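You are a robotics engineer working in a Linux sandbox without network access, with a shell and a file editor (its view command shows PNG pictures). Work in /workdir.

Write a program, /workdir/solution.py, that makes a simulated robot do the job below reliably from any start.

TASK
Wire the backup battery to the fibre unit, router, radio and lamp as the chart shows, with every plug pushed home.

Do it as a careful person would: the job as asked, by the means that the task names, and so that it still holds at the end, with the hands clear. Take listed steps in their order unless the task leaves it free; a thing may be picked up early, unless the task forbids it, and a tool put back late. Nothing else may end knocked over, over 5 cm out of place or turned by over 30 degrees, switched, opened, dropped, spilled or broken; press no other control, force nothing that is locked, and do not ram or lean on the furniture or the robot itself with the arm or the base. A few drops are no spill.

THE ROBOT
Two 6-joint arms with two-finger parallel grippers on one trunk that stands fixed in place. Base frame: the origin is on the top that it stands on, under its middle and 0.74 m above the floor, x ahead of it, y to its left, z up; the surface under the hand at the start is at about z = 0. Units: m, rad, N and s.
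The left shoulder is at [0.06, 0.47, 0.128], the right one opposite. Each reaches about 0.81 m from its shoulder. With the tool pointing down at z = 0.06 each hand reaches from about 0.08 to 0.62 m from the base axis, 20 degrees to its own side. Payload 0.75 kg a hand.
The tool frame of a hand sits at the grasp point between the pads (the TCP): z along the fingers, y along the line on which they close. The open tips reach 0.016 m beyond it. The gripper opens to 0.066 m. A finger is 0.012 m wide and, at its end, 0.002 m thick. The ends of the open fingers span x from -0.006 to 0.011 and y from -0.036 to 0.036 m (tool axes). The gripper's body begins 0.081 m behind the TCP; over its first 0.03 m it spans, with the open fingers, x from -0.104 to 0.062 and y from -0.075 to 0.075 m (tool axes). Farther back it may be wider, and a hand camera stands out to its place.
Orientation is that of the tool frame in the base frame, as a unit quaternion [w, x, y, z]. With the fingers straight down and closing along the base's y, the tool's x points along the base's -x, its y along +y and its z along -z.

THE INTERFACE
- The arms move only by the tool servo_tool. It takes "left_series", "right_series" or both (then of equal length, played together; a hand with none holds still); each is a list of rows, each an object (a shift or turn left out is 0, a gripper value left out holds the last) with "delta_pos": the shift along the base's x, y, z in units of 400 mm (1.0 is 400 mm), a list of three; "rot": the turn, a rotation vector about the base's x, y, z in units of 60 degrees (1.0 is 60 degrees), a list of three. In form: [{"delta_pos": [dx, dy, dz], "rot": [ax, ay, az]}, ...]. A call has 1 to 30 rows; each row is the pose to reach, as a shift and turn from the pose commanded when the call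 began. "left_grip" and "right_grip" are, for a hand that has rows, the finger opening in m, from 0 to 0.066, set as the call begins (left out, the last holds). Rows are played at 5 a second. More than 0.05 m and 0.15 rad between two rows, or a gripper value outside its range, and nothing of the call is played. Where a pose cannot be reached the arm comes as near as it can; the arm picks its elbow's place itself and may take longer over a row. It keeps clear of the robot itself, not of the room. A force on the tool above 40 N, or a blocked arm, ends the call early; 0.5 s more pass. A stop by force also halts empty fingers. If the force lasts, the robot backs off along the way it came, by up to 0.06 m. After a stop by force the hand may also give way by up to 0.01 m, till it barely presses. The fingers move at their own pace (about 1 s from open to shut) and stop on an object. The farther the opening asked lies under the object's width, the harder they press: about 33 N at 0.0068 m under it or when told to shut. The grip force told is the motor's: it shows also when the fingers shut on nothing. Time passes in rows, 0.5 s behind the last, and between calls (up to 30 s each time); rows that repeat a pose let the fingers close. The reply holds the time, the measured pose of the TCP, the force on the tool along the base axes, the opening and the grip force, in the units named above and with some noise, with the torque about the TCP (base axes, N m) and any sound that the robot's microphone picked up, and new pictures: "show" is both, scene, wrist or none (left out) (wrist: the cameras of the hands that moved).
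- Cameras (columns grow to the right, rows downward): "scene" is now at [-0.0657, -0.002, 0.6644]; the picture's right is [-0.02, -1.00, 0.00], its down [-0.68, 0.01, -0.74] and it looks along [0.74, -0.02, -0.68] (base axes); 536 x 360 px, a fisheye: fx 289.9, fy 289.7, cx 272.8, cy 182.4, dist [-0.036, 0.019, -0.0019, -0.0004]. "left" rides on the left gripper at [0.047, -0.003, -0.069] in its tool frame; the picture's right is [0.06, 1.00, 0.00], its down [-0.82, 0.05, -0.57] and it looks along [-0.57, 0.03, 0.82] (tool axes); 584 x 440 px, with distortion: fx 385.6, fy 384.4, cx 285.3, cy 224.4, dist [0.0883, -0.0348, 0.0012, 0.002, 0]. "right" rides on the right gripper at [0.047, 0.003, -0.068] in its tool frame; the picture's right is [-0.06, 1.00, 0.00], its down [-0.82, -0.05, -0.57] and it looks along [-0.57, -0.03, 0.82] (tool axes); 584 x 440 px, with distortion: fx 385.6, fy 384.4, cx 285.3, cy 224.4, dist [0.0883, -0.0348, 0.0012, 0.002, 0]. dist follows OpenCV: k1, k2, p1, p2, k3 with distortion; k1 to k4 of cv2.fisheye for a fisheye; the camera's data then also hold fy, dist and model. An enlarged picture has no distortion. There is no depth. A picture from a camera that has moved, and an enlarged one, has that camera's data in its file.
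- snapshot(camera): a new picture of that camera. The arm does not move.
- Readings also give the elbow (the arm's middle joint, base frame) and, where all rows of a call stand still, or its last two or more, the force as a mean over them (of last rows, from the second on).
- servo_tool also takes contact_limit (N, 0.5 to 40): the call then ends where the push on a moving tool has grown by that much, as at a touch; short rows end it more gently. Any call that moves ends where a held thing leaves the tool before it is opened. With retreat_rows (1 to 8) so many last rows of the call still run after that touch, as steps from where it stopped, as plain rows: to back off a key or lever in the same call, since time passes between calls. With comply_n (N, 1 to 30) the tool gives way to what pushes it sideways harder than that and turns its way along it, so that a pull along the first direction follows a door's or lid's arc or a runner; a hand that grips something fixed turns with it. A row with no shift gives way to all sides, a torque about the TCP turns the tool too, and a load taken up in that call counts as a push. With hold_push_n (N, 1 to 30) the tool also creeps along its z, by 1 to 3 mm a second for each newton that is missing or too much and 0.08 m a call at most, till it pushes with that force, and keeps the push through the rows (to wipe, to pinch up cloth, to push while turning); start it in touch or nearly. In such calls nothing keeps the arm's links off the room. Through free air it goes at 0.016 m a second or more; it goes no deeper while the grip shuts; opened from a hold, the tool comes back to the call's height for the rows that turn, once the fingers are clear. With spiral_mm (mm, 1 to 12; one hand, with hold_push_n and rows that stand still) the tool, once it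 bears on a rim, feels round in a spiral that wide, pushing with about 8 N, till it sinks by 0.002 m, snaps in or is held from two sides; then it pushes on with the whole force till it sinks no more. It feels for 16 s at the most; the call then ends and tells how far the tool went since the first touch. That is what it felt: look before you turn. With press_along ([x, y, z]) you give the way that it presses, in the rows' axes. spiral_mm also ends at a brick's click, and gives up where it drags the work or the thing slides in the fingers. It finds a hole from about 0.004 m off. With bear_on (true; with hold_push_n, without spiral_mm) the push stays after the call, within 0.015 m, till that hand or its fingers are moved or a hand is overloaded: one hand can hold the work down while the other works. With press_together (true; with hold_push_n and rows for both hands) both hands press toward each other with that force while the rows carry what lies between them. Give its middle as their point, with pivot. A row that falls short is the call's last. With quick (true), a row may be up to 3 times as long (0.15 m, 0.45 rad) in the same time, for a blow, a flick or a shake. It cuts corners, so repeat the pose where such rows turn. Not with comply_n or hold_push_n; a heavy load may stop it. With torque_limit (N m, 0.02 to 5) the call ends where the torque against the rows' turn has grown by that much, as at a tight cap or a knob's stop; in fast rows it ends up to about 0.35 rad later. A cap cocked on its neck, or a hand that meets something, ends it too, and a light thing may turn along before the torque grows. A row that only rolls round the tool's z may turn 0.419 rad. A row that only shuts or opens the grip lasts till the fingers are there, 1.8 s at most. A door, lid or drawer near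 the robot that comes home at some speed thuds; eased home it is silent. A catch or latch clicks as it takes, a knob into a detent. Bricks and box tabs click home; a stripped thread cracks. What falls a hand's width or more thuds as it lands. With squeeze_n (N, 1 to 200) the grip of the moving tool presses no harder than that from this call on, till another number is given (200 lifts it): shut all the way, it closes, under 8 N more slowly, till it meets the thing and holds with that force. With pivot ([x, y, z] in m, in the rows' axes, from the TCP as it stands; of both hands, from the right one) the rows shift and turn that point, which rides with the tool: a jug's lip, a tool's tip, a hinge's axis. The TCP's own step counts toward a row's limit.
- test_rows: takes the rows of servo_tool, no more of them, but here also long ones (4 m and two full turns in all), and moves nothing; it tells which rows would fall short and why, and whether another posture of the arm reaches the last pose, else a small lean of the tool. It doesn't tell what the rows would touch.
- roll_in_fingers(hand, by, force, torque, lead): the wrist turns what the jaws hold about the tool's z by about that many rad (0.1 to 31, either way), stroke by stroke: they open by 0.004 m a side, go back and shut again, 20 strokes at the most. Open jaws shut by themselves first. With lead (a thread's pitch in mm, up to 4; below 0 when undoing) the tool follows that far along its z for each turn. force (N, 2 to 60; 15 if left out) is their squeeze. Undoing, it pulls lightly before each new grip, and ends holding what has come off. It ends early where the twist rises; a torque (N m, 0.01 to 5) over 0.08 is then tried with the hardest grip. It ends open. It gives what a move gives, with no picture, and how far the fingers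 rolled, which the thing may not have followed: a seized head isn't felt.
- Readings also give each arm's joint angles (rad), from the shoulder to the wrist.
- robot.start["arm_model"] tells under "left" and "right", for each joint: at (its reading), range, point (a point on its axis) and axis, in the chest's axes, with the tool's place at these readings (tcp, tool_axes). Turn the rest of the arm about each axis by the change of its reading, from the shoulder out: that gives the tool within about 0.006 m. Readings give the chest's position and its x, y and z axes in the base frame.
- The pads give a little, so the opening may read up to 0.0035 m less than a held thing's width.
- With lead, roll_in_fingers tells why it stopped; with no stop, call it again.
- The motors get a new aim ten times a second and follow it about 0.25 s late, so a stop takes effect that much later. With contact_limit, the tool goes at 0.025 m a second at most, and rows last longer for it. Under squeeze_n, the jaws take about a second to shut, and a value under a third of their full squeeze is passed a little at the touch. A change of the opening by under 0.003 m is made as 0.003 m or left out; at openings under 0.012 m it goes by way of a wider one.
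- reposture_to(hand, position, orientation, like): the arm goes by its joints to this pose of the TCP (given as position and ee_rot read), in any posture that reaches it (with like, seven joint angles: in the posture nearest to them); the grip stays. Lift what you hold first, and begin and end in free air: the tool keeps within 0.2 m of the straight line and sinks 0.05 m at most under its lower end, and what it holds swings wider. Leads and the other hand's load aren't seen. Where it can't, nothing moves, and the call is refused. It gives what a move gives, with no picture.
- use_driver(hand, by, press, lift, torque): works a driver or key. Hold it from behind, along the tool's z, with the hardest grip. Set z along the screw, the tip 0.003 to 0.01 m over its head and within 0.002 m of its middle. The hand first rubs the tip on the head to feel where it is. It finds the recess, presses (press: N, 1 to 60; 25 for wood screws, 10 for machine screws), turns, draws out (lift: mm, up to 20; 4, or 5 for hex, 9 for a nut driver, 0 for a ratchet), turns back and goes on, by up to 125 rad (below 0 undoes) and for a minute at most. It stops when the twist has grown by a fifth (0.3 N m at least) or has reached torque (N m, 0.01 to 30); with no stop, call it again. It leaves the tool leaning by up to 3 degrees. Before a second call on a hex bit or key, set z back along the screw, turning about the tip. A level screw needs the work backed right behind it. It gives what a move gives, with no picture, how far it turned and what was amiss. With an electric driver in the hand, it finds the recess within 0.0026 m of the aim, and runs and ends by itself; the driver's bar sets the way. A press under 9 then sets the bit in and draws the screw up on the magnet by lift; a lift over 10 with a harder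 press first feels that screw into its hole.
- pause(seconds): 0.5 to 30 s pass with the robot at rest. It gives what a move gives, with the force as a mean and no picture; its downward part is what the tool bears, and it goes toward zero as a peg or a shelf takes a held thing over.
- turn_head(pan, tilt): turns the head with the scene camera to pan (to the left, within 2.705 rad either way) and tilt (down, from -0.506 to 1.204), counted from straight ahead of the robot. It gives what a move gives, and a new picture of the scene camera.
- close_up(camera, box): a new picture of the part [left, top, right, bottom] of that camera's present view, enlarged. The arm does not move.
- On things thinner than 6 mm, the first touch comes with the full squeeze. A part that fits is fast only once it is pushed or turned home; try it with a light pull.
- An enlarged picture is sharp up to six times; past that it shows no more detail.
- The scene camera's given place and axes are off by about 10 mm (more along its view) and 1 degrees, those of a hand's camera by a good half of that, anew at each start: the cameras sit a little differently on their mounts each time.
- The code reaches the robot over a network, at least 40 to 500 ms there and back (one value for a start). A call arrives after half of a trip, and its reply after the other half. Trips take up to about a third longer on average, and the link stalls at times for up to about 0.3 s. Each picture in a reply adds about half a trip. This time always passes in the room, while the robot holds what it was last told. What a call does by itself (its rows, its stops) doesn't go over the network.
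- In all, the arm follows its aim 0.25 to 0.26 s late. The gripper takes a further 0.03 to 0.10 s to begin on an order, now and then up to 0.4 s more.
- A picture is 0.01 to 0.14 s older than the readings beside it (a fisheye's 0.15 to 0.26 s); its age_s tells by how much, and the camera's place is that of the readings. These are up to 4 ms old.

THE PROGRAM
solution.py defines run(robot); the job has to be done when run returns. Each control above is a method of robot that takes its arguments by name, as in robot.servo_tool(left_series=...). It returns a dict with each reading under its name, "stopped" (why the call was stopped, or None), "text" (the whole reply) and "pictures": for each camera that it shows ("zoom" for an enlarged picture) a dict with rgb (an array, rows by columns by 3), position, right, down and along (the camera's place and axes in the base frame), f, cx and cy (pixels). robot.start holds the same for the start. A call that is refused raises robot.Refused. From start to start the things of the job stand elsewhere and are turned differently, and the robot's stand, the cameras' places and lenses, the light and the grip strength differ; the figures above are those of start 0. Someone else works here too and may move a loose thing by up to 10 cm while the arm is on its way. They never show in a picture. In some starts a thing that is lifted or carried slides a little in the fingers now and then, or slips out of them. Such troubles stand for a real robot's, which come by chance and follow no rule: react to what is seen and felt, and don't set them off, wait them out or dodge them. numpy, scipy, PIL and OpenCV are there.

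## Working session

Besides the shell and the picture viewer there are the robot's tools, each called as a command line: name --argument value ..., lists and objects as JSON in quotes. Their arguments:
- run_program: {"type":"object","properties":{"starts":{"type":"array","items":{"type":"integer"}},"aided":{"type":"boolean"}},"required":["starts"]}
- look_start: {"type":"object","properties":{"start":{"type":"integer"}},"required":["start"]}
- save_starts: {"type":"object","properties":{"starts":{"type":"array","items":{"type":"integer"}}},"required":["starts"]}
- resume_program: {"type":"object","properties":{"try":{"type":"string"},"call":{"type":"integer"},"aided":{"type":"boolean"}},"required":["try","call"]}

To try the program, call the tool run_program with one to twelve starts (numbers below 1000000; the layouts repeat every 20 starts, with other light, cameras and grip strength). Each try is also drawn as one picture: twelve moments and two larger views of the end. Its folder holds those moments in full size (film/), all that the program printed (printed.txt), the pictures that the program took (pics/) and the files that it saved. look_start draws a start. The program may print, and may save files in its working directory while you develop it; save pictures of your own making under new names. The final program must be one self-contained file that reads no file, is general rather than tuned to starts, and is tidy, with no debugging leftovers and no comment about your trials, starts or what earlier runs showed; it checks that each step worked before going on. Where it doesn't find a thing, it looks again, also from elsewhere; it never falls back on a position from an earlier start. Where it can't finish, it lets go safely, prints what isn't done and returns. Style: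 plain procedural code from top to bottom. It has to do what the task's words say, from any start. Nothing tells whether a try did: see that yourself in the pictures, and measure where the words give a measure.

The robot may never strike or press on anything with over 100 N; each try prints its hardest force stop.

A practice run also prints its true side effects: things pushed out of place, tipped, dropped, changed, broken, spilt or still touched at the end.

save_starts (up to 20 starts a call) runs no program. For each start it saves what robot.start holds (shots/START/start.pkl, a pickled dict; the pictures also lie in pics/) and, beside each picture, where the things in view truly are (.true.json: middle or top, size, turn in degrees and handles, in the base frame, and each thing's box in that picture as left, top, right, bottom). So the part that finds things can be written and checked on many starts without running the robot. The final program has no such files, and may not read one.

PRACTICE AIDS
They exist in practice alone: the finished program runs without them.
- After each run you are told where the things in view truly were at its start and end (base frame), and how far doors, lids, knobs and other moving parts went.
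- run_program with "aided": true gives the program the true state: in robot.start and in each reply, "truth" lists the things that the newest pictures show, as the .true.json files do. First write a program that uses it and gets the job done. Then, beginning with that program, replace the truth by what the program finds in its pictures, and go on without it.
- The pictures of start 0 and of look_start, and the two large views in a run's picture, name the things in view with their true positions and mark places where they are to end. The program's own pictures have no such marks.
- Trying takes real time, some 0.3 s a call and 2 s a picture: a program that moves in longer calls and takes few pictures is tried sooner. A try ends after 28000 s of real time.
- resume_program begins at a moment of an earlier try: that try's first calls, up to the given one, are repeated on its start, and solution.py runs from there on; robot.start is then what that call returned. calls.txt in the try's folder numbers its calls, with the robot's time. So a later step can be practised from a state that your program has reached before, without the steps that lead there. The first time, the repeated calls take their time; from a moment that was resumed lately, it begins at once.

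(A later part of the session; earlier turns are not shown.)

```bash
cd /workdir; cat src/p9_main.py; cat dev/trace.py
```

```text
# ---------------------------------------------------------------- reading the chart

# The chart's colours, as parts of its paper's white. Each row has a port, a lead's stripe and a device's label.
STRIPES = {'yellow': (0.97, 0.83, 0.2), 'blue': (0.22, 0.38, 0.8), 'white': (1.02, 1.02, 1.05), 'orange': (1.0, 0.52, 0.2)}
LABELS = {'fibre unit': (1.02, 1.02, 1.05), 'router': (0.18, 0.18, 0.2), 'radio': (0.85, 0.24, 0.22), 'lamp': (0.22, 0.55, 0.38)}
PORT_COLUMN = (0.47, 0.5, 0.55)


def best_order(rows):
    """For each cell, the best sum that gives each row one name of its own, and the number of that order."""
    sums = np.array([sum(rows[name][row] for row, name in enumerate(order)) for order in permutations(rows)])
    return sums.max(0), sums.argmax(0)


def match_chart(job, view):
    """Lay four rows over the chart, at all places and slants; gives the best match and its rows."""
    best = (0.0, None)
    for slant in np.linspace(-0.12, 0.12, 7):
        across, height = np.meshgrid(np.arange(-0.2, 0.22, 0.004), np.arange(0.44, 0.08, -0.001))
        height = height + slant * across
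        points = np.stack([-0.19 - 0.36 * (height - 0.26), across, height], -1)
        rgb = sample(view.smooth, project(view, placed(points, job.board.place, job.board.axes)))
        rgb = rgb / np.percentile(rgb[110:250, 35:70], 70, axis=(0, 1))

        def rows(colour, size, aside, pitch):
            likeness = cv2.blur(np.exp(-((rgb - colour) ** 2).sum(-1) / 0.08), size)
            return [np.roll(likeness, (-row * pitch, -aside), (0, 1))[30:170, 25:80] for row in range(4)]

        for pitch in range(39, 49):
            leads, lead_order = best_order({name: rows(colour, (20, 3), 0, pitch) for name, colour in STRIPES.items()})
            devices, device_order = best_order({name: rows(colour, (6, 24), 25, pitch) for name, colour in LABELS.items()})
            total = (leads + devices + sum(rows(PORT_COLUMN, (5, 40), -24, pitch))) / 12
            cell = np.unravel_index(total.argmax(), total.shape)
            if total[cell] > best[0]:
                best = (total[cell], list(zip(PORTS, list(permutations(STRIPES))[lead_order[cell]],
                                              list(permutations(LABELS))[device_order[cell]])))
    return best


def read_chart(job):
    """Gives the chart's rows: port, colour of the lead and device."""
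    middle = placed([-0.19, 0.01, 0.26], job.board.place, job.board.axes)
    for hand, across in (('left', 0.30), ('right', 0.30), ('left', 0.24), ('right', 0.24)):
        travel(job, hand, *aim_camera(job, hand, np.array([0.49, across * SIDE[hand], 0.25]), middle, 40 * SIDE[hand]),
               grip=0.066, heights=(0.2,))
        score, rows = match_chart(job, snapshot(job, hand))
        trace('chart', score, rows)
        if score > 0.55:
            return rows
    raise Setback('the chart cannot be read')


# ---------------------------------------------------------------- the job

def recover(job):
    """After a setback, lay down or leave what the hand holds, and draw the hand back."""
    hand = job.busy
    for _ in range(3) if hand else ():
        try:
            place, axes = tool_pose(job, hand)
            if job.holding == 'loose' and opening(job, hand) > 0.002:
                clear = place + X * max(0.0, job.board.place[0] + 0.1 - place[0])
                move(job, hand, (clear, axes), (np.r_[clear[:2], min(place[2], 0.022)], axes), pace=0.008)
            elif job.holding == 'plugged':
                move(job, hand, (place, axes))
            return let_go(job, hand, max(0.032, opening(job, hand)))
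        except (Setback, job.robot.Refused):
            job.holding = None
            if tool_pose(job, hand)[0][2] > 0.06:
                with suppress(job.robot.Refused):
                    renew_command(job, hand)


def attempt(job, step, *arguments, tries):
    """Try a step till it says that it is done; gives whether it is."""
    job.glimpsed = None
    for _ in range(tries):
        try:
            if step(job, *arguments):
                return True
        except (Setback, job.robot.Refused) as setback:
            print('Setback:', setback)
            trace('SETBACK', setback)
            job.setbacks += 1
            recover(job)
            if isinstance(setback, Lost):
                break
    return False


def draw_aside(job, device, ahead):
    """Draw a lead by its device end to that side of the table, which brings its other end before the battery."""
    side = np.sign(device.across)
    wanted = placed([ahead, 0.5 * side, 0], job.board.place, job.board.axes)
    plug = find_plug(job, device, 0.31)
    device.lies = plug.place[1]
    if abs(plug.place[1] - wanted[1]) > 0.05:
        device.lies = shift_plug(job, plug, free_spots(job, plug, wanted), 0.0)
    return True


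def lay_ready(job, plug, socket):
    """Lay a plug down before its socket, so that the hand that is to push it in can take it."""
    side = SIDE[socket.stances[0].hand]
    bearing, shoulder, spots = 180 + 22 * side, SHOULDER * [1, side, 0], free_spots(job, plug, socket.place + 0.12 * X)
    # The lead may draw the plug off its spot, and turn it back.
    good = [cell for cell in spots if all(pushing_grip(job, lying(plug.kind, cell + 0.03 * unit(cell - shoulder), turned), socket, 0.012)
                                          for turned in (180, bearing))]
    nearer = sorted(spots[::3], key=lambda cell: np.linalg.norm(cell - shoulder))
    socket.lies = shift_plug(job, plug, good + nearer, wrap(bearing - bearing_of(plug.axes)))
    socket.tried = False


def connect(job, socket):
    """Take the next step towards a plug that is home in this socket; gives whether it is seen to be."""
    trace('== connect', socket.name, job.reading['time_s'])
    trace_state(job)
    if socket.filled:
        seen = inspect(job, socket)
        # A plug that two hard pushes have moved no farther stands at its stop.
        if seen and seen.gap < HOME_GAP * (1 + min(socket.pushes, 2) / 2):
            return True
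        job.changes += 1
        if seen:
            push_from_behind(job, seen)
            socket.pushes += 1
            return False
        socket.filled, socket.pushes = False, 0
    job.changes += 1
    plug = find_plug(job, socket, 1.2)
    # Where the last try went wrong from the place where the plug lay, it is first laid elsewhere.
    grip = None if socket.tried or on_edge(plug) else pushing_grip(job, plug, socket, 0.008)
    socket.lies = plug.place[1]
    if grip:
        socket.tried = True
        held = held_now(job, grip.hand, pick_up(job, plug, grip, [PUSH_GRIP], firmly=True))
        socket.lies = socket.place[1]
        insert(job, grip, held, socket)
    else:
        lay_ready(job, plug, socket)
    return False


def survey(job):
    """Learn the cameras, find the sockets and give each its lead from the chart."""
    calibrate_cameras(job)
    find_board(job)
    find_sockets(job)
    for port, colour, device in read_chart(job):
        for socket, mate in ((job.sockets[port], device), (job.sockets[device], port)):
            socket.colour, socket.mate, socket.tried, socket.pushes = colour, mate, False, 0
            socket.lies = job.board.place[1] + (0.3 * np.sign(socket.across) if mate == port else 0.0)
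            socket.stances = stances(job, socket, PUSH_GRIP, LEANS if socket.kind == 'round' else [0])
            trace(socket.name, colour, [(grip.hand, grip.pitch, grip.lean) for grip in socket.stances])
    return True


def run(robot):
    job = new_job(robot)
    for hand in HANDS:
        take_command(job, hand, *park_pose(hand))
    undone = list(SOCKETS)
    if attempt(job, survey, tries=2):
        trace_state(job)
        for name, ahead in (('lamp', 0.2), ('radio', 0.11), ('fibre unit', 0.2), ('router', 0.11)):
            attempt(job, draw_aside, job.sockets[name], ahead, tries=3)
        order = [job.sockets[name] for name in ('USB B', 'USB A', '9 V', '12 V', 'router', 'fibre unit', 'radio', 'lamp')]
        # Handling one lead can loosen another, so the last round is one in which nothing had to be touched.
        for _ in range(4):
            job.changes = 0
            undone = [socket.name for socket in order if not attempt(job, connect, socket, tries=7)]
            if not job.changes:
                break
    for hand in HANDS:
        attempt(job, park, hand, tries=1)
    print('Not done: the plugs of ' + ', '.join(undone) if undone else 'All eight plugs are home.')

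import pickle as _pickle, copy as _copy
class _Proxy:
    def __init__(self,robot,first=0):
        self._r=robot; self.start=robot.start; self.Refused=robot.Refused; self.n=first; self.t=robot.start.get('time_s',0); self.job=None; self.log=[]
    def __getattr__(self,k):
        f=getattr(self._r,k)
        def call(**kw):
            self.n+=1; r=f(**kw); self.t=r.get('time_s',self.t)
            return r
        return call
_P=[None]
def _fmt(a):
    if isinstance(a,(float,np.floating)): return '%.4g'%a if abs(a)>=0.1 else '%.3f'%a
    if isinstance(a,(np.ndarray,list,tuple)): return '['+' '.join(_fmt(b) for b in a)+']'
    return str(a)
def trace(*a):
    p=_P[0]
    with open('trace.txt','a') as f: f.write('%d %.0f '%(p.n,p.t)+' '.join(_fmt(b) for b in a)+'\n')
def trace_state(job,**kw):
    d={k:v for k,v in vars(job).items() if k not in('robot','reading','lens')}; d['reading']={k:v for k,v in job.reading.items() if k!='pictures'}
    d['lens']={h:SimpleNamespace(**{**vars(v),'rgb':np.zeros((440,584,0)),'smooth':None}) for h,v in job.lens.items()}
    _pickle.dump((d,kw),open('job_%d.pkl'%_P[0].n,'wb'))
def trace_servo(job,hand):
    r=job.reading
    with open('servo.txt','a') as f: f.write(' '.join('%.5f'%v for v in np.r_[_P[0].n,SIDE[hand],bool(r['stopped']),job.aim[hand],joints_now(job,hand),r[hand+'_contact_force'],r[hand+'_moment'],job.way[hand],job.trim[hand]])+'\n')
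_new_job=new_job
def new_job(robot):
    _P[0]=_Proxy(robot); return _new_job(_P[0])
def load(robot,run,n):
    import glob
    d,kw=_pickle.load(open(glob.glob('/workdir/runs/%s*/job_%d.pkl'%(run,n))[0],'rb')); _P[0]=_Proxy(robot,n)
    return SimpleNamespace(**d,robot=_P[0]),SimpleNamespace(**kw)
_attempt=attempt
def attempt(job,step,*a,tries):
    if _P[0].t>LIMIT and step is not park: return False
    return _attempt(job,step,*a,tries=tries)
LIMIT=1900
```

```bash
cd /workdir; cat src/p4_room.py src/p5_table.py src/p6_board.py
```

```text
# ---------------------------------------------------------------- keeping clear of the things on the board

# Boxes in the board's frame (its origin lies under the middle of the battery's face): x from, y from, x to, y to, top.
OBSTACLES = np.array([[-0.13, -0.106, 0.0, 0.106, 0.108],      # battery
                      [-0.074, -0.062, -0.056, 0.062, 0.149],  # its handle
                      [-0.06, 0.13, 0.0, 0.27, 0.106],         # radio
                      [-0.047, 0.236, -0.043, 0.252, 0.15],    # its aerial
                      [-0.047, 0.229, -0.043, 0.24, 0.19],
                      [-0.046, 0.229, -0.046, 0.229, 0.223],
                      [-0.09, 0.305, -0.005, 0.387, 0.153],    # lamp
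                      [-0.09, -0.39, 0.0, 0.39, 0.070],        # router, fibre unit and the lamp's foot
                      [-0.095, -0.275, -0.075, -0.15, 0.162],  # the router's aerials
                      *([-0.3, -0.202, -0.09 - 0.36 * top, 0.21, top]  # the chart, which leans back
                        for top in np.linspace(0.16, 0.41, 14))])
HAND = np.concatenate([box((-0.015, 0.017), (-0.035, 0.035), [-0.025]),
                       box((-0.022, 0.03), (-0.05, 0.0, 0.05), [-0.06]),
                       box((-0.03, 0.005, 0.04), np.linspace(-0.075, 0.075, 9), (-0.081, -0.11)),
                       box((-0.04, -0.055, -0.07, -0.085), (-0.022, 0.0, 0.022), [-0.099]),
                       box([-0.104], (-0.022, 0.0, 0.022), (-0.11, -0.13)),
                       box([0.065], (-0.022, 0.022), (-0.065, -0.1))])


def clearance(job, hand, place, axes):
    """How far hand and arm keep off the table and the things on the board, beyond the room that errors need."""
    arm = arm_points(job, hand, place, axes)
    points = np.r_[(placed(HAND, place, job.tilt[hand].T @ axes) - job.board.place) @ job.board.axes, arm]
    room = np.r_[0.002 + 0.06 * np.linalg.norm(HAND, axis=1), np.full(len(arm), ARM_RADIUS)]
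    beyond = np.maximum(points[:, None] - OBSTACLES[:, 2:], 0)
    beyond[..., :2] = np.maximum(beyond[..., :2], OBSTACLES[:, :2] - points[:, None, :2])
    return np.min(np.minimum(np.linalg.norm(beyond, axis=2).min(1), points[:, 2]) - room)


def feasible(job, hand, place, axes, slack=0.0):
    """Whether the hand can take this pose, with so much reach and half as much room to spare."""
    return reachable(hand, place, axes, slack, 0.06 + 5 * slack) and clearance(job, hand, place, axes) > slack / 2


def travel(job, hand, place, axes, grip=None, heights=(0.10, 0.14, 0.18, 0.22), pace=0.035):
    """Go up, across and down to a pose, no higher than it takes to keep clear; the other arm makes way first."""
    if job.busy not in (None, hand):
        park(job, job.busy)
    job.busy = hand
    start, start_axes = tool_pose(job, hand)
    for height in heights:
        poses = [(np.r_[start[:2], max(start[2], height)], start_axes), (np.r_[place[:2], max(place[2], height)], axes),
                 (place, axes)]
        path = [forward(hand, joints)[:2] for joints in joint_path(job, hand, poses[:2], 0.02)]
        if all(clearance(job, hand, *pose) > 0 for pose in path if pose[0][2] > height - 0.005):
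            break
    move(job, hand, *poses, pace=pace, grip=grip)


def park_pose(hand):
    return np.array([0.42, 0.46 * SIDE[hand], 0.22]), hand_axes(100 * SIDE[hand])


def park(job, hand):
    job.busy = hand
    travel(job, hand, *park_pose(hand), heights=(0.14, 0.18, 0.22))
    take_command(job, hand, *park_pose(hand))
    job.trim[hand], job.busy = np.zeros(6), None


# ---------------------------------------------------------------- finding the leads on the table

COLOURS = tuple(MIX)
BOARD_EDGE = 0.014
TABLE_EDGES = (0.29, 0.58)
# The ways a plug may lie: level, on its edge, rolled or pitched.
TILTS = (0 * X, np.pi / 2 * X, 0.55 * X, -0.55 * X, 0.35 * Y, -0.35 * Y)
# Where to look for a plug, counted from where it should be: all over the table, then in between.
SEARCH_STEPS = [0.075 * step for step in sorted(range(-14, 15), key=lambda step: (step % 2, abs(step)))]


def colour_of(rgb):
    """The number of the lead colour that each pixel is nearest to."""
    red, green, blue = np.moveaxis(np.asarray(rgb, float), -1, 0)
    return np.select([blue > 1.35 * red, blue > 0.68 * red, green - blue > 0.7 * (red - blue)],
                     [COLOURS.index(name) for name in ('blue', 'white', 'yellow')], COLOURS.index('orange'))


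def table_map(job, hand, view, middle, half, height=0.004):
    """The table round a point as seen from above, 1 mm a cell: the cells, which are seen, and the lead colour in each."""
    xs, ys = (middle[k] + np.arange(-half[k], half[k], 0.001) for k in (0, 1))
    cells = np.stack(np.meshgrid(xs, ys, [height], indexing='ij'), -1)[:, :, 0]
    pixels = project(view, cells)
    free = np.ones(view.rgb.shape[:2], np.uint8)
    for corners in fingers(opening(job, hand)):
        longer = np.r_[corners, corners[4:] + (corners[4:] - corners[:4]) * 0.3]
        cv2.fillConvexPoly(free, np.clip(hull_of(view, placed(longer, *view.tool))[1], -9000, 9000).astype(np.int32), 0)
    for socket in [socket for socket in job.sockets.values() if socket.filled]:
        corners = placed(box((-0.045, 0.0), *[(-0.013, 0.013)] * 2), socket.place, socket.axes)
        cv2.fillConvexPoly(free, np.clip(hull_of(view, corners)[1], -9000, 9000).astype(np.int32), 0)
    free = cv2.erode(free, np.ones((7, 7)), borderValue=0)
    ahead, across, _ = np.moveaxis((cells - job.board.place) @ job.board.axes, -1, 0)
    seen = (sample(free, pixels) > 0) & (ahead > BOARD_EDGE) & (ahead < TABLE_EDGES[0]) & (np.abs(across) < TABLE_EDGES[1])
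    rgb = sample(view.rgb, pixels)
    if seen.any():
        rgb[~seen] = np.median(rgb[seen], axis=0)
    wood = cv2.medianBlur(rgb, 51).astype(float) + 1
    colours = colour_of(rgb)
    stands_out = np.where(colours == COLOURS.index('blue'), rgb[..., 2] > 1.3 * wood[..., 2],
                          (rgb / wood)[..., :2].mean(-1) > 1.27)
    return SimpleNamespace(cells=cells, seen=seen, colours=np.where(seen & stands_out, colours, -1))


def plug_guesses(table, colour):
    """Where the map holds something of this colour with the outline of a plug, the likeliest first."""
    own = (table.colours == COLOURS.index(colour)).astype(np.float32)
    own_or_hidden = np.maximum(own, 0.5 * ((table.colours >= 0) | ~table.seen)).astype(np.float32)
    x, y = np.mgrid[-30:31, -30:31]
    scores, angles = [], np.arange(0, 360, 10)
    for angle in angles:
        along, across = x * heading(angle)[0] + y * heading(angle)[1], abs(y * heading(angle)[0] - x * heading(angle)[1])
        body, collar = (abs(along) < 13) & (across < 5.5), (abs(along + 22) < 6) & (across < 2.5)
        flanks, ahead = (abs(along) < 18) & (abs(across - 12.5) < 2), (abs(along - 22) < 5) & (across < 7)
        scores.append(cv2.filter2D(own_or_hidden, -1, body / body.sum(), borderType=cv2.BORDER_CONSTANT)
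                      + cv2.filter2D(own, -1, 0.3 * (body / body.sum() + collar / collar.sum() - ahead / ahead.sum())
                                     - flanks / flanks.sum(), borderType=cv2.BORDER_CONSTANT))
    best, guesses = np.max(scores, 0), []
    while best.max() > 1.1 and len(guesses) < 6:
        row, column = np.unravel_index(best.argmax(), best.shape)
        guesses.append(SimpleNamespace(place=table.cells[row, column] * [1, 1, 0] + 0.006 * Z, score=best.max(),
                                       axes=turn(Z * np.radians(angles[np.argmax(scores, 0)[row, column]]))))
        cv2.circle(best, (int(column), int(row)), 30, 0, -1)
    return guesses


def fit_plug(view, colour, kind, place, axes, spread, covers, reaches=(12, 8, 5, 3, 2)):
    fit = SimpleNamespace(place=place, axes=axes)
    for mix, contrast, stage in ((MIX[colour], 20, reaches), (ANY_MIX, 12, (3, 2, 2))):
        fit = fit_shape(view, [(plug_body(kind), mix)], fit.place, fit.axes, spread, contrast,
                        [*covers, placed(plug_collar(0.0005), fit.place, fit.axes)], stage)
    return SimpleNamespace(colour=colour, kind=kind, **vars(fit))


def has_colour(view, plug):
    top = placed(box(np.linspace(-0.012, 0.012, 9), (-0.003, 0, 0.003), [0.002]), plug.place, plug.axes)
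    return COLOURS[colour_of(np.median(sample(view.smooth, project(view, top)[None])[0], axis=0))] == plug.colour


def match_plug(view, colour, kind, place, axes, reach, covers):
    """Fit a whole plug near a pose; its score counts body, collar and tip, and favours one that lies level."""
    parts = [(plug_body(kind), MIX[colour]), (plug_collar(), MIX[colour]), (plug_tip(kind), METAL_MIX)]
    span = np.linalg.norm(place - view.place)
    spread = [0.05 * span] * 3 + [0.03 if kind == 'round' else 0.1, 0.06, 0.1]
    _, place = slide_shape(view, parts, place, axes, reach, 40, np.linspace(-0.09, 0.09, 7) * span, covers)
    fit = fit_shape(view, parts, place, axes, spread, 20, covers, (12, 8, 5))
    plug = fit_plug(view, colour, kind, fit.place, fit.axes, spread, covers, (3, 2))
    covers = [*covers, placed(plug_body(kind), plug.place, plug.axes)]
    collar, metal = (slide_shape(view, [part], plug.place, plug.axes, 0.0005, 25, covers=covers)[0] for part in parts[1:])
    plug.score = plug.share + 0.4 * metal + 0.3 * collar - 0.2 * min(abs(plug.axes[2, 1]), 0.4) - 0.2 * abs(plug.axes[2, 0])
    return plug


def recognise_plug(job, hand, guess, colour, kinds, reach=0.006, turns=TILTS):
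    """Enlarge a guess; gives the plug there, with how far its kind leads over the others, or None."""
    view = close_up(job, hand, guess.place + box(*[(-0.024 - reach, 0.024 + reach)] * 2, [0.0]))
    if view is None:
        return None
    covers = [placed(corners, *view.tool) for corners in fingers(opening(job, hand))]
    fits = []
    for vector in turns:
        axes = turn(Z * np.radians(bearing_of(guess.axes))) @ turn(vector)
        fits += [match_plug(view, colour, kind, guess.place, axes, reach, covers)
                 for kind in kinds if kind != 'round' or not vector[0]]
        if max(fit.score for fit in fits) > 1.42:
            break
    plug = max(fits, key=lambda fit: fit.score)
    plug.lead = plug.score - max([fit.score for fit in fits if fit.kind != plug.kind], default=0.0)
    trace('recognise', colour, plug.kind, plug.score, plug.share, 'lead', plug.lead, plug.place, 'bearing', bearing_of(plug.axes), 'tilt', np.degrees(np.arcsin(plug.axes[2, :2])), len(fits))
    return plug if plug.share > 0.5 and plug.score > 0.85 and abs(plug.place[2]) < 0.035 and has_colour(view, plug) else None


def look_down(job, across):
    """Look at the table from above, at this distance to the left; gives the hand that looks and the table's map."""
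    hand = 'left' if across > (-0.03 if job.busy == 'left' else 0.03) else 'right'
    ahead, stand = job.board.place[0] + 0.16, SIDE[hand] * max(0.11, abs(across))
    for height in (0.32, 0.30, 0.28):
        pose = aim_camera(job, hand, np.array([ahead, stand, height]), (ahead - 0.005, across, 0), 50 * stand)
        if reachable(hand, *pose):
            break
    travel(job, hand, *pose, grip=0.066)
    return hand, table_map(job, hand, snapshot(job, hand), (ahead + 0.005, across), (0.16, 0.18))


def find_plug(job, socket, within):
    """Look over the table for a socket's loose plug, from where it is thought to lie outwards."""
    glimpsed, job.glimpsed = job.glimpsed, None
    if glimpsed:
        return glimpsed
    mate = job.sockets[socket.mate]
    looks = [socket.lies + step for step in SEARCH_STEPS
             if abs(step) < within and abs(socket.lies + step - job.board.place[1]) < 0.58]
    for count, across in enumerate(looks):
        hand, table = look_down(job, across)
        guesses = [guess for guess in plug_guesses(table, socket.colour) if abs(guess.place[1] - socket.lies) < within]
        trace('look', hand, across, [np.r_[guess.place[:2], guess.score] for guess in guesses])
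        for guess in sorted(guesses, key=lambda guess: (guess.score < 1.4, abs(guess.place[1] - socket.lies)))[:3]:
            plug = recognise_plug(job, hand, guess, socket.colour, sorted({socket.kind, mate.kind}), turns=TILTS + (np.pi * Z,))
            if plug and plug.lead > 0.15:
                if plug.kind == socket.kind:
                    return plug
            elif guess.score > 1.3 and np.abs(guess.place[1] - np.array(looks[:count + 1])).min() > 0.05:
                looks.insert(count + 1, guess.place[1])
            elif plug and (mate.filled or abs(plug.place[1] - socket.lies) < abs(plug.place[1] - mate.lies)):
                # Its tip does not tell which end this is, but the other end is elsewhere.
                plug.kind = socket.kind
                return plug
    raise Lost('no loose %s plug is in sight' % socket.colour)


# ---------------------------------------------------------------- the board and its sockets

# Each socket's kind, its distance to the left of the battery's middle, and how much nearer its plate's glare makes it look.
SOCKETS = {'9 V': ('round', -0.075, 0.0011), '12 V': ('round', -0.025, 0.0011),
           'USB A': ('flat', 0.025, 0.0), 'USB B': ('flat', 0.075, 0.0),
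           'router': ('round', -0.202, 0.0009), 'fibre unit': ('round', -0.346, 0.0),
           'radio': ('small', 0.198, 0.0002), 'lamp': ('round', 0.346, 0.0008)}
PORTS = tuple(SOCKETS)[:4]
SOCKET_HEIGHT = 0.042
INWARDS = np.diag([-1.0, -1.0, 1.0])


def match_ports(view, face):
    """How well and where a row of dark holes in light plates lies on the upright plane at this distance."""
    ys, zs = np.arange(-0.30, 0.26, 0.001), np.arange(0.01, 0.075, 0.001)
    cells = np.stack(np.meshgrid([face], ys, zs, indexing='ij'), -1)[0]
    light = sample(view.smooth.min(2), project(view, cells))
    scores = []
    for kind, across, _ in (SOCKETS[port] for port in PORTS):
        wide = round((KINDS[kind].plate[0] + KINDS[kind].hole[0]) * 250)
        rim = np.min([np.roll(light, step, (0, 1)) for step in ((wide, 0), (-wide, 0), (0, 5), (0, -5))], axis=0)
        spot = cv2.dilate(np.clip((rim - light) / (rim + 20), 0, 1), np.ones((3, 3)))
        scores.append(np.roll(spot, -round(across * 1000), 0))
    total = np.sort(scores, axis=0)[:3].mean(0)
    return total.max(), cells[np.unravel_index(total.argmax(), total.shape)]


def find_board(job):
    """Find the battery's ports; the devices stand in a row with them."""
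    for hand, stand, towards in (('left', 0.13, 0.0), ('right', -0.13, -0.03), ('left', 0.17, 0.07), ('right', -0.17, -0.1)):
        travel(job, hand, *aim_camera(job, hand, np.array([0.47, stand, 0.21]), (0.30, towards, 0.04), 15 * SIDE[hand]),
               grip=0.066)
        view = snapshot(job, hand)
        score, place = max((match_ports(view, face) for face in np.arange(0.23, 0.385, 0.005)), key=lambda match: match[0])
        parts = [(corners - Y * SOCKETS[port][1], mix) for port in PORTS for corners, mix in socket_parts(SOCKETS[port][0])]
        covers = [placed(corners, *view.tool) for corners in fingers(opening(job, hand))]
        fit = fit_shape(view, parts, place, INWARDS, [0.01] * 3 + [0.05] * 3, 15, covers, (4, 3, 2, 2))
        trace('board', score, place, fit.share, fit.place)
        if score > 0.25 and fit.share > 0.7:
            job.board = SimpleNamespace(place=fit.place * [1, 1, 0], axes=np.eye(3))
            return
    raise Setback('the battery is not in sight')


def tool_for(place, axes, held):
    """The tool pose that puts what it holds, given in the tool's frame, at this pose."""
    tool_axes = axes @ held.axes.T
    return place - tool_axes @ held.place, tool_axes


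def plug_before(socket, gap):
    """The pose of a plug whose tip is this far in front of the socket."""
    return socket.place - socket.axes[:, 0] * (gap + KINDS[socket.kind].length + BODY / 2), socket.axes


def find_hole(view, socket, reach):
    """How clearly and where, near a socket's place, a dark hole lies in a light plate."""
    size = np.array(KINDS[socket.kind].hole)
    steps = np.arange(-reach, reach, 0.0004)
    shifts = np.stack(np.meshgrid([0.0], steps, steps), -1).reshape(-1, 1, 3)
    hole, plate = (sample(view.smooth.min(2), project(view, placed(shifts + section(0, ring, ring[1] / 2), socket.place, socket.axes)))
                   for ring in (0.55 * size, size + 0.0045))
    light = np.percentile(plate, 20, axis=1)
    scores = (light - hole.max(1)) / (light + 20)
    return scores.max(), placed(shifts[scores > scores.max() - 0.05].mean(0)[0], socket.place, socket.axes)


def fit_socket(view, socket, reach, covers):
    """Find a socket whose hole is in full view."""
    score, place = find_hole(view, socket, reach)
    parts = socket_parts(socket.kind)
    _, place = slide_shape(view, parts, place, socket.axes, 0.0015, 40, np.linspace(-reach, reach, 13), covers)
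    fit = fit_shape(view, parts, place, socket.axes, [reach / 3] * 3 + [0.06] * 3, 10, covers, (6, 4, 3, 2, 2))
    trace(' hole', score)
    fit.share *= score > 0.4
    return fit


def look_at_socket(job, socket, reach):
    """Stand the empty hand in front of a socket, as it will hold the plug; gives the hand and the socket's fit."""
    hand = 'left' if socket.place[1] > 0.03 else 'right'
    axes = hand_axes(10 * SIDE[hand], 12)
    place = socket.place + [0.06, 0, 0.03]
    travel(job, hand, place, axes, grip=0.045, heights=(0.07, 0.1, 0.14, 0.18))
    view = close_up(job, hand, placed(box((-0.03, 0), *[(-0.016 - reach, 0.016 + reach)] * 2), socket.place, socket.axes))
    if view is None:
        raise Setback('the socket of the %s is out of view' % socket.name)
    return hand, fit_socket(view, socket, reach, [placed(corners, *view.tool) for corners in fingers(opening(job, hand))])


def find_sockets(job):
    """Look at each socket from near by, and lay the board's frame along them."""
    job.sockets, seen_axes = {}, {}
    for name in ('radio', 'lamp', 'USB B', 'USB A', '12 V', '9 V', 'router', 'fibre unit'):
        kind, across, _ = SOCKETS[name]
        socket = SimpleNamespace(name=name, kind=kind, axes=job.board.axes @ INWARDS, across=across, filled=False,
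                                 place=placed([0, across, SOCKET_HEIGHT], job.board.place, job.board.axes))
        for reach in (0.016, 0.024):
            hand, fit = look_at_socket(job, socket, reach)
            trace('socket', name, fit.share, fit.place, np.degrees(turn_vector(fit.axes @ INWARDS)))
            if fit.share > 0.6:
                break
        else:
            raise Setback('the socket of the %s is not in sight' % name)
        socket.place = fit.place
        job.sockets[name] = socket
        seen_axes.setdefault(hand, []).append(fit.axes)
        offsets = np.array([known.across for known in job.sockets.values()])
        places = np.array([known.place for known in job.sockets.values()])
        spread = offsets - offsets.mean()
        job.board.axes = turn(-Z * (spread @ places[:, 0]) / (spread @ spread + 0.005))
        job.board.place = (places.mean(0) - job.board.axes[:, 1] * offsets.mean()) * [1, 1, 0]
        # The sockets are level, so the slant at which a hand sees them is the error of its readings.
        for hand, seen in seen_axes.items():
            job.tilt[hand] = turn(np.median([turn_vector(axes @ INWARDS @ job.board.axes.T) for axes in seen], axis=0))


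def calibrate_cameras(job):
    for hand in HANDS:
        for across in (0.40, 0.30, 0.22, 0.35):
            travel(job, hand, *aim_camera(job, hand, np.array([0.48, across * SIDE[hand], 0.28]),
                                          (0.46, across * SIDE[hand], 0), 20 * SIDE[hand]), grip=0.04, heights=(0.2,))
            set_grip(job, hand, 0.04)
            view = close_up(job, hand, placed(box((-0.015, 0.02), (-0.042, 0.042), [0.016]), *tool_pose(job, hand)))
            if calibrate_camera(job, hand, view):
                break
        else:
            raise Setback('the %s fingertips are not in sight' % hand)
```

```bash
cd /workdir; cat src/p8_push.py; cat dev/sm.sh
```

```text
# ---------------------------------------------------------------- pushing a plug into its socket

# How far a socket may be from where it is thought to be: seen whole, and seen half hidden by the plug.
CLEAR_SPREAD = [0.003] * 3 + [0.03] * 3
HIDDEN_SPREAD = [0.00001, 0.002, 0.002] + [0.0002] * 3
HOME_GAP = 0.0007
# The sideways force (N) that each push adds for every metre that the fingers are off the socket's axis, and its limit.
STEERING, MOST_ASIDE = 1200.0, 5.0


def sight(job, hand, plug, socket, reach, spread):
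    """Look at the socket past a plug, given in the tool's frame; gives the socket as seen, and how the plug stands to it."""
    view = close_up(job, hand, placed(box([0.0], *[(-0.011 - reach, 0.011 + reach)] * 2), socket.place, socket.axes))
    if view is None:
        raise Setback('the socket of the %s is out of view' % socket.name)
    pose = placed(plug.place, *view.tool), view.tool[1] @ plug.axes
    covers = ([placed(corners, *view.tool) for corners in fingers(opening(job, hand))]
              + [placed(corners, *pose) for corners in (plug_body(plug.kind), plug_tip(plug.kind))])
    parts, inwards, ray = socket_parts(socket.kind), socket.axes[:, 0], unit(socket.place - view.place)
    if spread is CLEAR_SPREAD:
        fit = fit_socket(view, socket, reach, covers)
    else:
        _, place = slide_shape(view, parts, socket.place, socket.axes, reach, 40, covers=covers)
        place = place - ray * ((place - socket.place) @ inwards) / (ray @ inwards)
        fit = fit_shape(view, parts, place, socket.axes, spread, 10, covers)
    seen = SimpleNamespace(**{**vars(socket), **vars(fit)})
    seen.ray = ray @ seen.axes
    seen.miss = (placed([BODY / 2 + KINDS[plug.kind].length, 0, 0], *pose) - seen.place) @ seen.axes
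    seen.slant = pose[1][:, 0] @ seen.axes
    # Once the tip is in the hole, the upper rim of the body tells how far it has yet to go.
    half = KINDS[plug.kind].body[1] / 2
    rim = (placed([BODY / 2, 0, half], *pose) - seen.place) @ seen.axes
    seen.gap = (rim[2] - half) * seen.ray[0] / seen.ray[2] - rim[0]
    trace(' sight', seen.share, 'miss', seen.miss * 1000, 'gap', seen.gap * 1000, np.degrees(turn_vector(seen.axes.T @ pose[1])), 'at', seen.place * 1000, np.degrees(turn_vector(seen.axes @ INWARDS)), 'F', job.reading[hand + '_contact_force'])
    if seen.share < 0.35:
        raise Setback('the socket of the %s is not in sight' % socket.name)
    return seen


def pose_before(job, hand, held, socket, gap):
    """The tool pose that puts the held plug's tip at a gap from the socket, leant about the tip if the arm needs it."""
    place, axes = tool_for(*plug_before(socket, gap), held)
    tip = placed(held.tip, place, axes)
    for _ in range(2):
        axes = lean_to_reach(job, hand, tip - axes @ held.tip, axes)
    return tip - axes @ held.tip, axes


def tip_from(job, hand, held, socket):
    """Where the readings put the held plug's tip, in the socket's axes."""
    return (placed(held.tip, *tool_pose(job, hand)) - socket.place) @ socket.axes


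def press(job, hand, held, socket, push, aside=(0.0, 0.0)):
    """Aim the joints so that the tip, on the socket's axis, bears in and aside with these forces; gives whether it may."""
    place, axes = tool_for(*plug_before(socket, -tip_from(job, hand, held, socket)[0] - 0.0001 * min(push, 10)), held)
    joints = inverse(hand, place, axes)
    jacobian, force = forward(hand, joints)[2], socket.axes @ np.r_[push, aside]
    job.way[hand] = joint_ways(jacobian, socket.axes[:, 0])
    torques = jacobian.T @ np.r_[force, np.cross(axes @ held.tip, force)]
    aim = joints + SAG + job.trim[hand] + FRICTION * job.way[hand] + torques / STIFFNESS
    try:
        play(job, hand, list(np.linspace(job.aim[hand], aim, 5)[1:]) + [aim])
    except Setback:
        if 'left the tool' in job.reading['stopped']:
            raise
        trace('press stopped', push, job.reading['stopped'][:70])
        return False
    return True


def check_hold(job, hand, held, socket):
    """Look at the held plug again, and make sure that it can be pushed home as it is held."""
    held, length = held_now(job, hand, held), KINDS[held.kind].length
    place, axes = tool_for(*plug_before(socket, -length), held)
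    deep_enough = held.place[2] < (0.018 if held.kind == 'round' else 0.0195)
    if not deep_enough or held.tip[0] > -length - 0.006 or not feasible(job, hand, place, axes, -0.01):
        raise Setback('the %s plug sits badly in the fingers' % held.colour)
    return held


def approach(job, hand, held, socket, deeper):
    """Bring the tip up to the hole in short steps, looking after each; gives the plug as held and the socket as seen."""
    behind, _, above = (job.mount[hand].place - held.tip) @ held.axes
    clear = np.clip(-0.014 * behind / above, 0.018, 0.045)
    travel(job, hand, *pose_before(job, hand, held, socket, clear + 0.012), heights=CARRY_HEIGHTS, pace=0.02)
    held, seen = held_now(job, hand, held), socket
    for gap, reach in ((clear + 0.006, 0.012), (clear, 0.005)):
        nudge(job, hand, *pose_before(job, hand, held, seen, gap), pace=0.002, gain=0.8)
        seen = sight(job, hand, held, seen, reach, CLEAR_SPREAD)
    socket.place, socket.axes = seen.place, seen.axes
    held = check_hold(job, hand, held, seen)
    seen.place = seen.place + seen.axes @ seen.ray * deeper / seen.ray[0]
    for gap, gain in ((0.7 * clear, 0.6), (0.011, 0.5), (0.007, 0.35), (0.003, 0.3)):
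        nudge(job, hand, *pose_before(job, hand, held, seen, gap), pace=0.001 if gap < 0.012 else 0.002, gain=gain)
        seen = sight(job, hand, held, seen, 0.004, HIDDEN_SPREAD)
    move(job, hand, pose_before(job, hand, held, seen, -0.0015), pace=0.001)
    return held, seen


def settle_on_tip(seen):
    """A tip that is in the hole shows how far along the line of sight the socket truly is."""
    shift = seen.ray * seen.miss[2] / seen.ray[2]
    seen.place, seen.miss = seen.place + seen.axes @ shift, seen.miss - shift


def drive_in(job, hand, held, seen):
    """Push harder and harder, steering the plug straight; gives the socket as seen at the end."""
    now, length = held, KINDS[held.kind].length
    aside, was_home, allowed = np.zeros(2), False, True
    for push in range(5, 27, 3):
        now = held_now(job, hand, now)
        seen = sight(job, hand, now, seen, 0.003, HIDDEN_SPREAD)
        seen.inside = min(seen.miss[0], length - seen.gap) > 0.28 * length
        seen.home = was_home and seen.gap < HOME_GAP
        slid = (held.place - now.place) @ held.axes[:, 0]
        trace('drive', push - 3, aside, seen.inside, 'slid', slid * 1000)
        trace_state(job, held=held, seen=seen)
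        if seen.home or slid > 0.002 or not allowed or push > 23:
            break
        if seen.inside:
            settle_on_tip(seen)
        elif push > 14 or np.linalg.norm(seen.miss[1:]) > (0.003 if push == 5 else 0.0016):
            break
        was_home = seen.inside and seen.gap < HOME_GAP
        grip_off = seen.miss[1:] - (BODY / 2 + length - PUSH_GRIP) * seen.slant[1:]
        aside = np.clip(aside - STEERING * grip_off * (not was_home), -MOST_ASIDE, MOST_ASIDE)
        allowed = press(job, hand, held, seen, push, aside)
    return seen


def insert(job, grip, held, socket):
    """Put the held plug into its socket, push it as far as the grip allows, and let go."""
    hand, deeper = grip.hand, SOCKETS[socket.name][2]
    held.axes = held.axes @ turn(X * np.radians(grip.lean))
    socket.axes, socket.hand = job.tilt[hand] @ job.board.axes @ INWARDS, hand
    for _ in range(5):
        held, seen = approach(job, hand, held, socket, deeper)
        job.holding, socket.filled = 'plugged', True
        seen = drive_in(job, hand, held, seen)
        press(job, hand, held, seen, 0.0)
        if seen.inside:
            socket.pushes = 2 if seen.home else 0
            return let_go(job, hand)
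        # The tip stood on the plate, which shows how far off the plate truly is.
        deeper += np.clip(seen.miss[0] - 0.0005, -0.0007, 0.0007)
        job.holding, socket.filled = 'loose', False
        move(job, hand, pose_before(job, hand, held, seen, 0.015), pace=0.003)
    raise Setback('the %s plug does not find the hole of the %s' % (held.colour, socket.name))


def inspect(job, socket):
    """Look at a socket with the empty hand; gives it as seen, with the plug that sits in it, or None if none does."""
    hand, kind, colour = socket.hand, socket.kind, socket.colour
    grip = stances(job, socket, COLLAR_GRIP, LEANS, [hand])[0]
    place, axes = push_pose(job, socket, grip, -KINDS[kind].length, COLLAR_GRIP)
    travel(job, hand, place - axes[:, 2] * 0.025, axes, grip=0.036, heights=CARRY_HEIGHTS)
    home, axes = plug_before(socket, 0.002 - KINDS[kind].length)
    view = close_up(job, hand, placed(box(*[(-0.026, 0.026)] * 2, [0.0]), home, axes))
    covers = [placed(corners, *view.tool) for corners in fingers(opening(job, hand))]
    plug = SimpleNamespace(share=0.0)
    for cocked in (0 * Y, -0.15 * Y, 0.15 * Z, -0.15 * Z, 0.15 * Y):
        _, place = slide_shape(view, [(plug_body(kind), MIX[colour])], home, axes @ turn(cocked), 0.011, 40,
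                               np.linspace(-0.008, 0.008, 5), covers)
        fit = fit_plug(view, colour, kind, place, axes @ turn(cocked), [0.004] * 3 + [0.03, 0.07, 0.07], covers)
        plug = max(plug, fit, key=lambda candidate: candidate.share)
        if plug.share > 0.85:
            break
    plug.axes = rolled_like(plug.axes, axes)
    tip = (placed([BODY / 2 + KINDS[kind].length, 0, 0], plug.place, plug.axes) - socket.place) @ axes
    trace('inspect', socket.name, vars(grip), plug.share, tip * 1000, np.degrees(turn_vector(axes.T @ plug.axes)))
    if plug.share < 0.5 or np.abs(tip[1:]).max() > 0.01 or not has_colour(view, plug):
        return None
    seen = sight(job, hand, in_tool(view, plug), socket, 0.007, HIDDEN_SPREAD)
    if abs(seen.miss[1]) > 0.002 or abs(seen.miss[2]) > 0.004:
        return None
    settle_on_tip(seen)
    seen.plug, seen.grip = plug, grip
    return seen


def push_from_behind(job, seen):
    """Shut the fingers on the collar of a plug that is not yet home, and push on the back of its body."""
    hand, inwards = seen.hand, seen.axes[:, 0]
    collar = placed(COLLAR_GRIP * X, seen.plug.place, seen.plug.axes)
    straight = SimpleNamespace(**{**vars(seen.plug), 'place': collar - inwards * COLLAR_GRIP, 'axes': seen.axes})
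    place, axes = grip_pose(straight, SimpleNamespace(**{**vars(seen.grip), 'roll': seen.grip.lean}), COLLAR_GRIP)
    place = place + axes[:, 2] * 0.001
    set_grip(job, hand, 0.03)
    move(job, hand, (place - inwards * 0.01 - axes[:, 2] * 0.015, axes), (place - inwards * 0.01, axes), pace=0.004)
    for short in (0.006, 0.003, 0.0, 0.0, 0.0, 0.0):
        nudge(job, hand, place - inwards * short, axes, pace=0.001, gain=0.5)
        if np.linalg.norm(tool_pose(job, hand)[0] - place) < 0.002:
            break
    held = in_tool(SimpleNamespace(tool=tool_pose(job, hand)), straight)
    job.holding = 'plugged'
    set_grip(job, hand, 0.0)
    trace('behind', opening(job, hand), (tool_pose(job, hand)[0] - place) @ seen.axes * 1000)
    trace_state(job, held=held, seen=seen)
    if not 0.004 < opening(job, hand) < 0.0085:
        raise Setback('the fingers missed the collar of the %s plug' % held.colour)
    aside = np.zeros(2)
    for push in (6, 10, 14, 17, 20, 23, 26):
        trace(' behind', push, tip_from(job, hand, held, seen) * 1000, aside, job.reading[hand + '_contact_force'])
        aside = np.clip(aside - STEERING * tip_from(job, hand, held, seen)[1:] * [0.7, 0.3], -MOST_ASIDE, MOST_ASIDE)
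        if not press(job, hand, held, seen, push, aside):
            break
    trace(' behind end', tip_from(job, hand, held, seen) * 1000, job.reading[hand + '_contact_force'])
    press(job, hand, held, seen, 0.0)
    let_go(job, hand, 0.026)


#!/bin/bash
# short summary of a run's trace
for d in /workdir/runs/$1*; do echo "## $d"; grep -a "== connect\|SETBACK\| shift \| pick \| inspect \|behind end\|press stopped\| look " $d/trace.txt | sed -e "s/'hand': //; s/'facing': /f/; s/'pitch': /p/; s/'roll': /r/; s/'lean': /l/; s/, 'cost': [^}]*//; s/stopped in row.*//" | cut -c1-150; done
```

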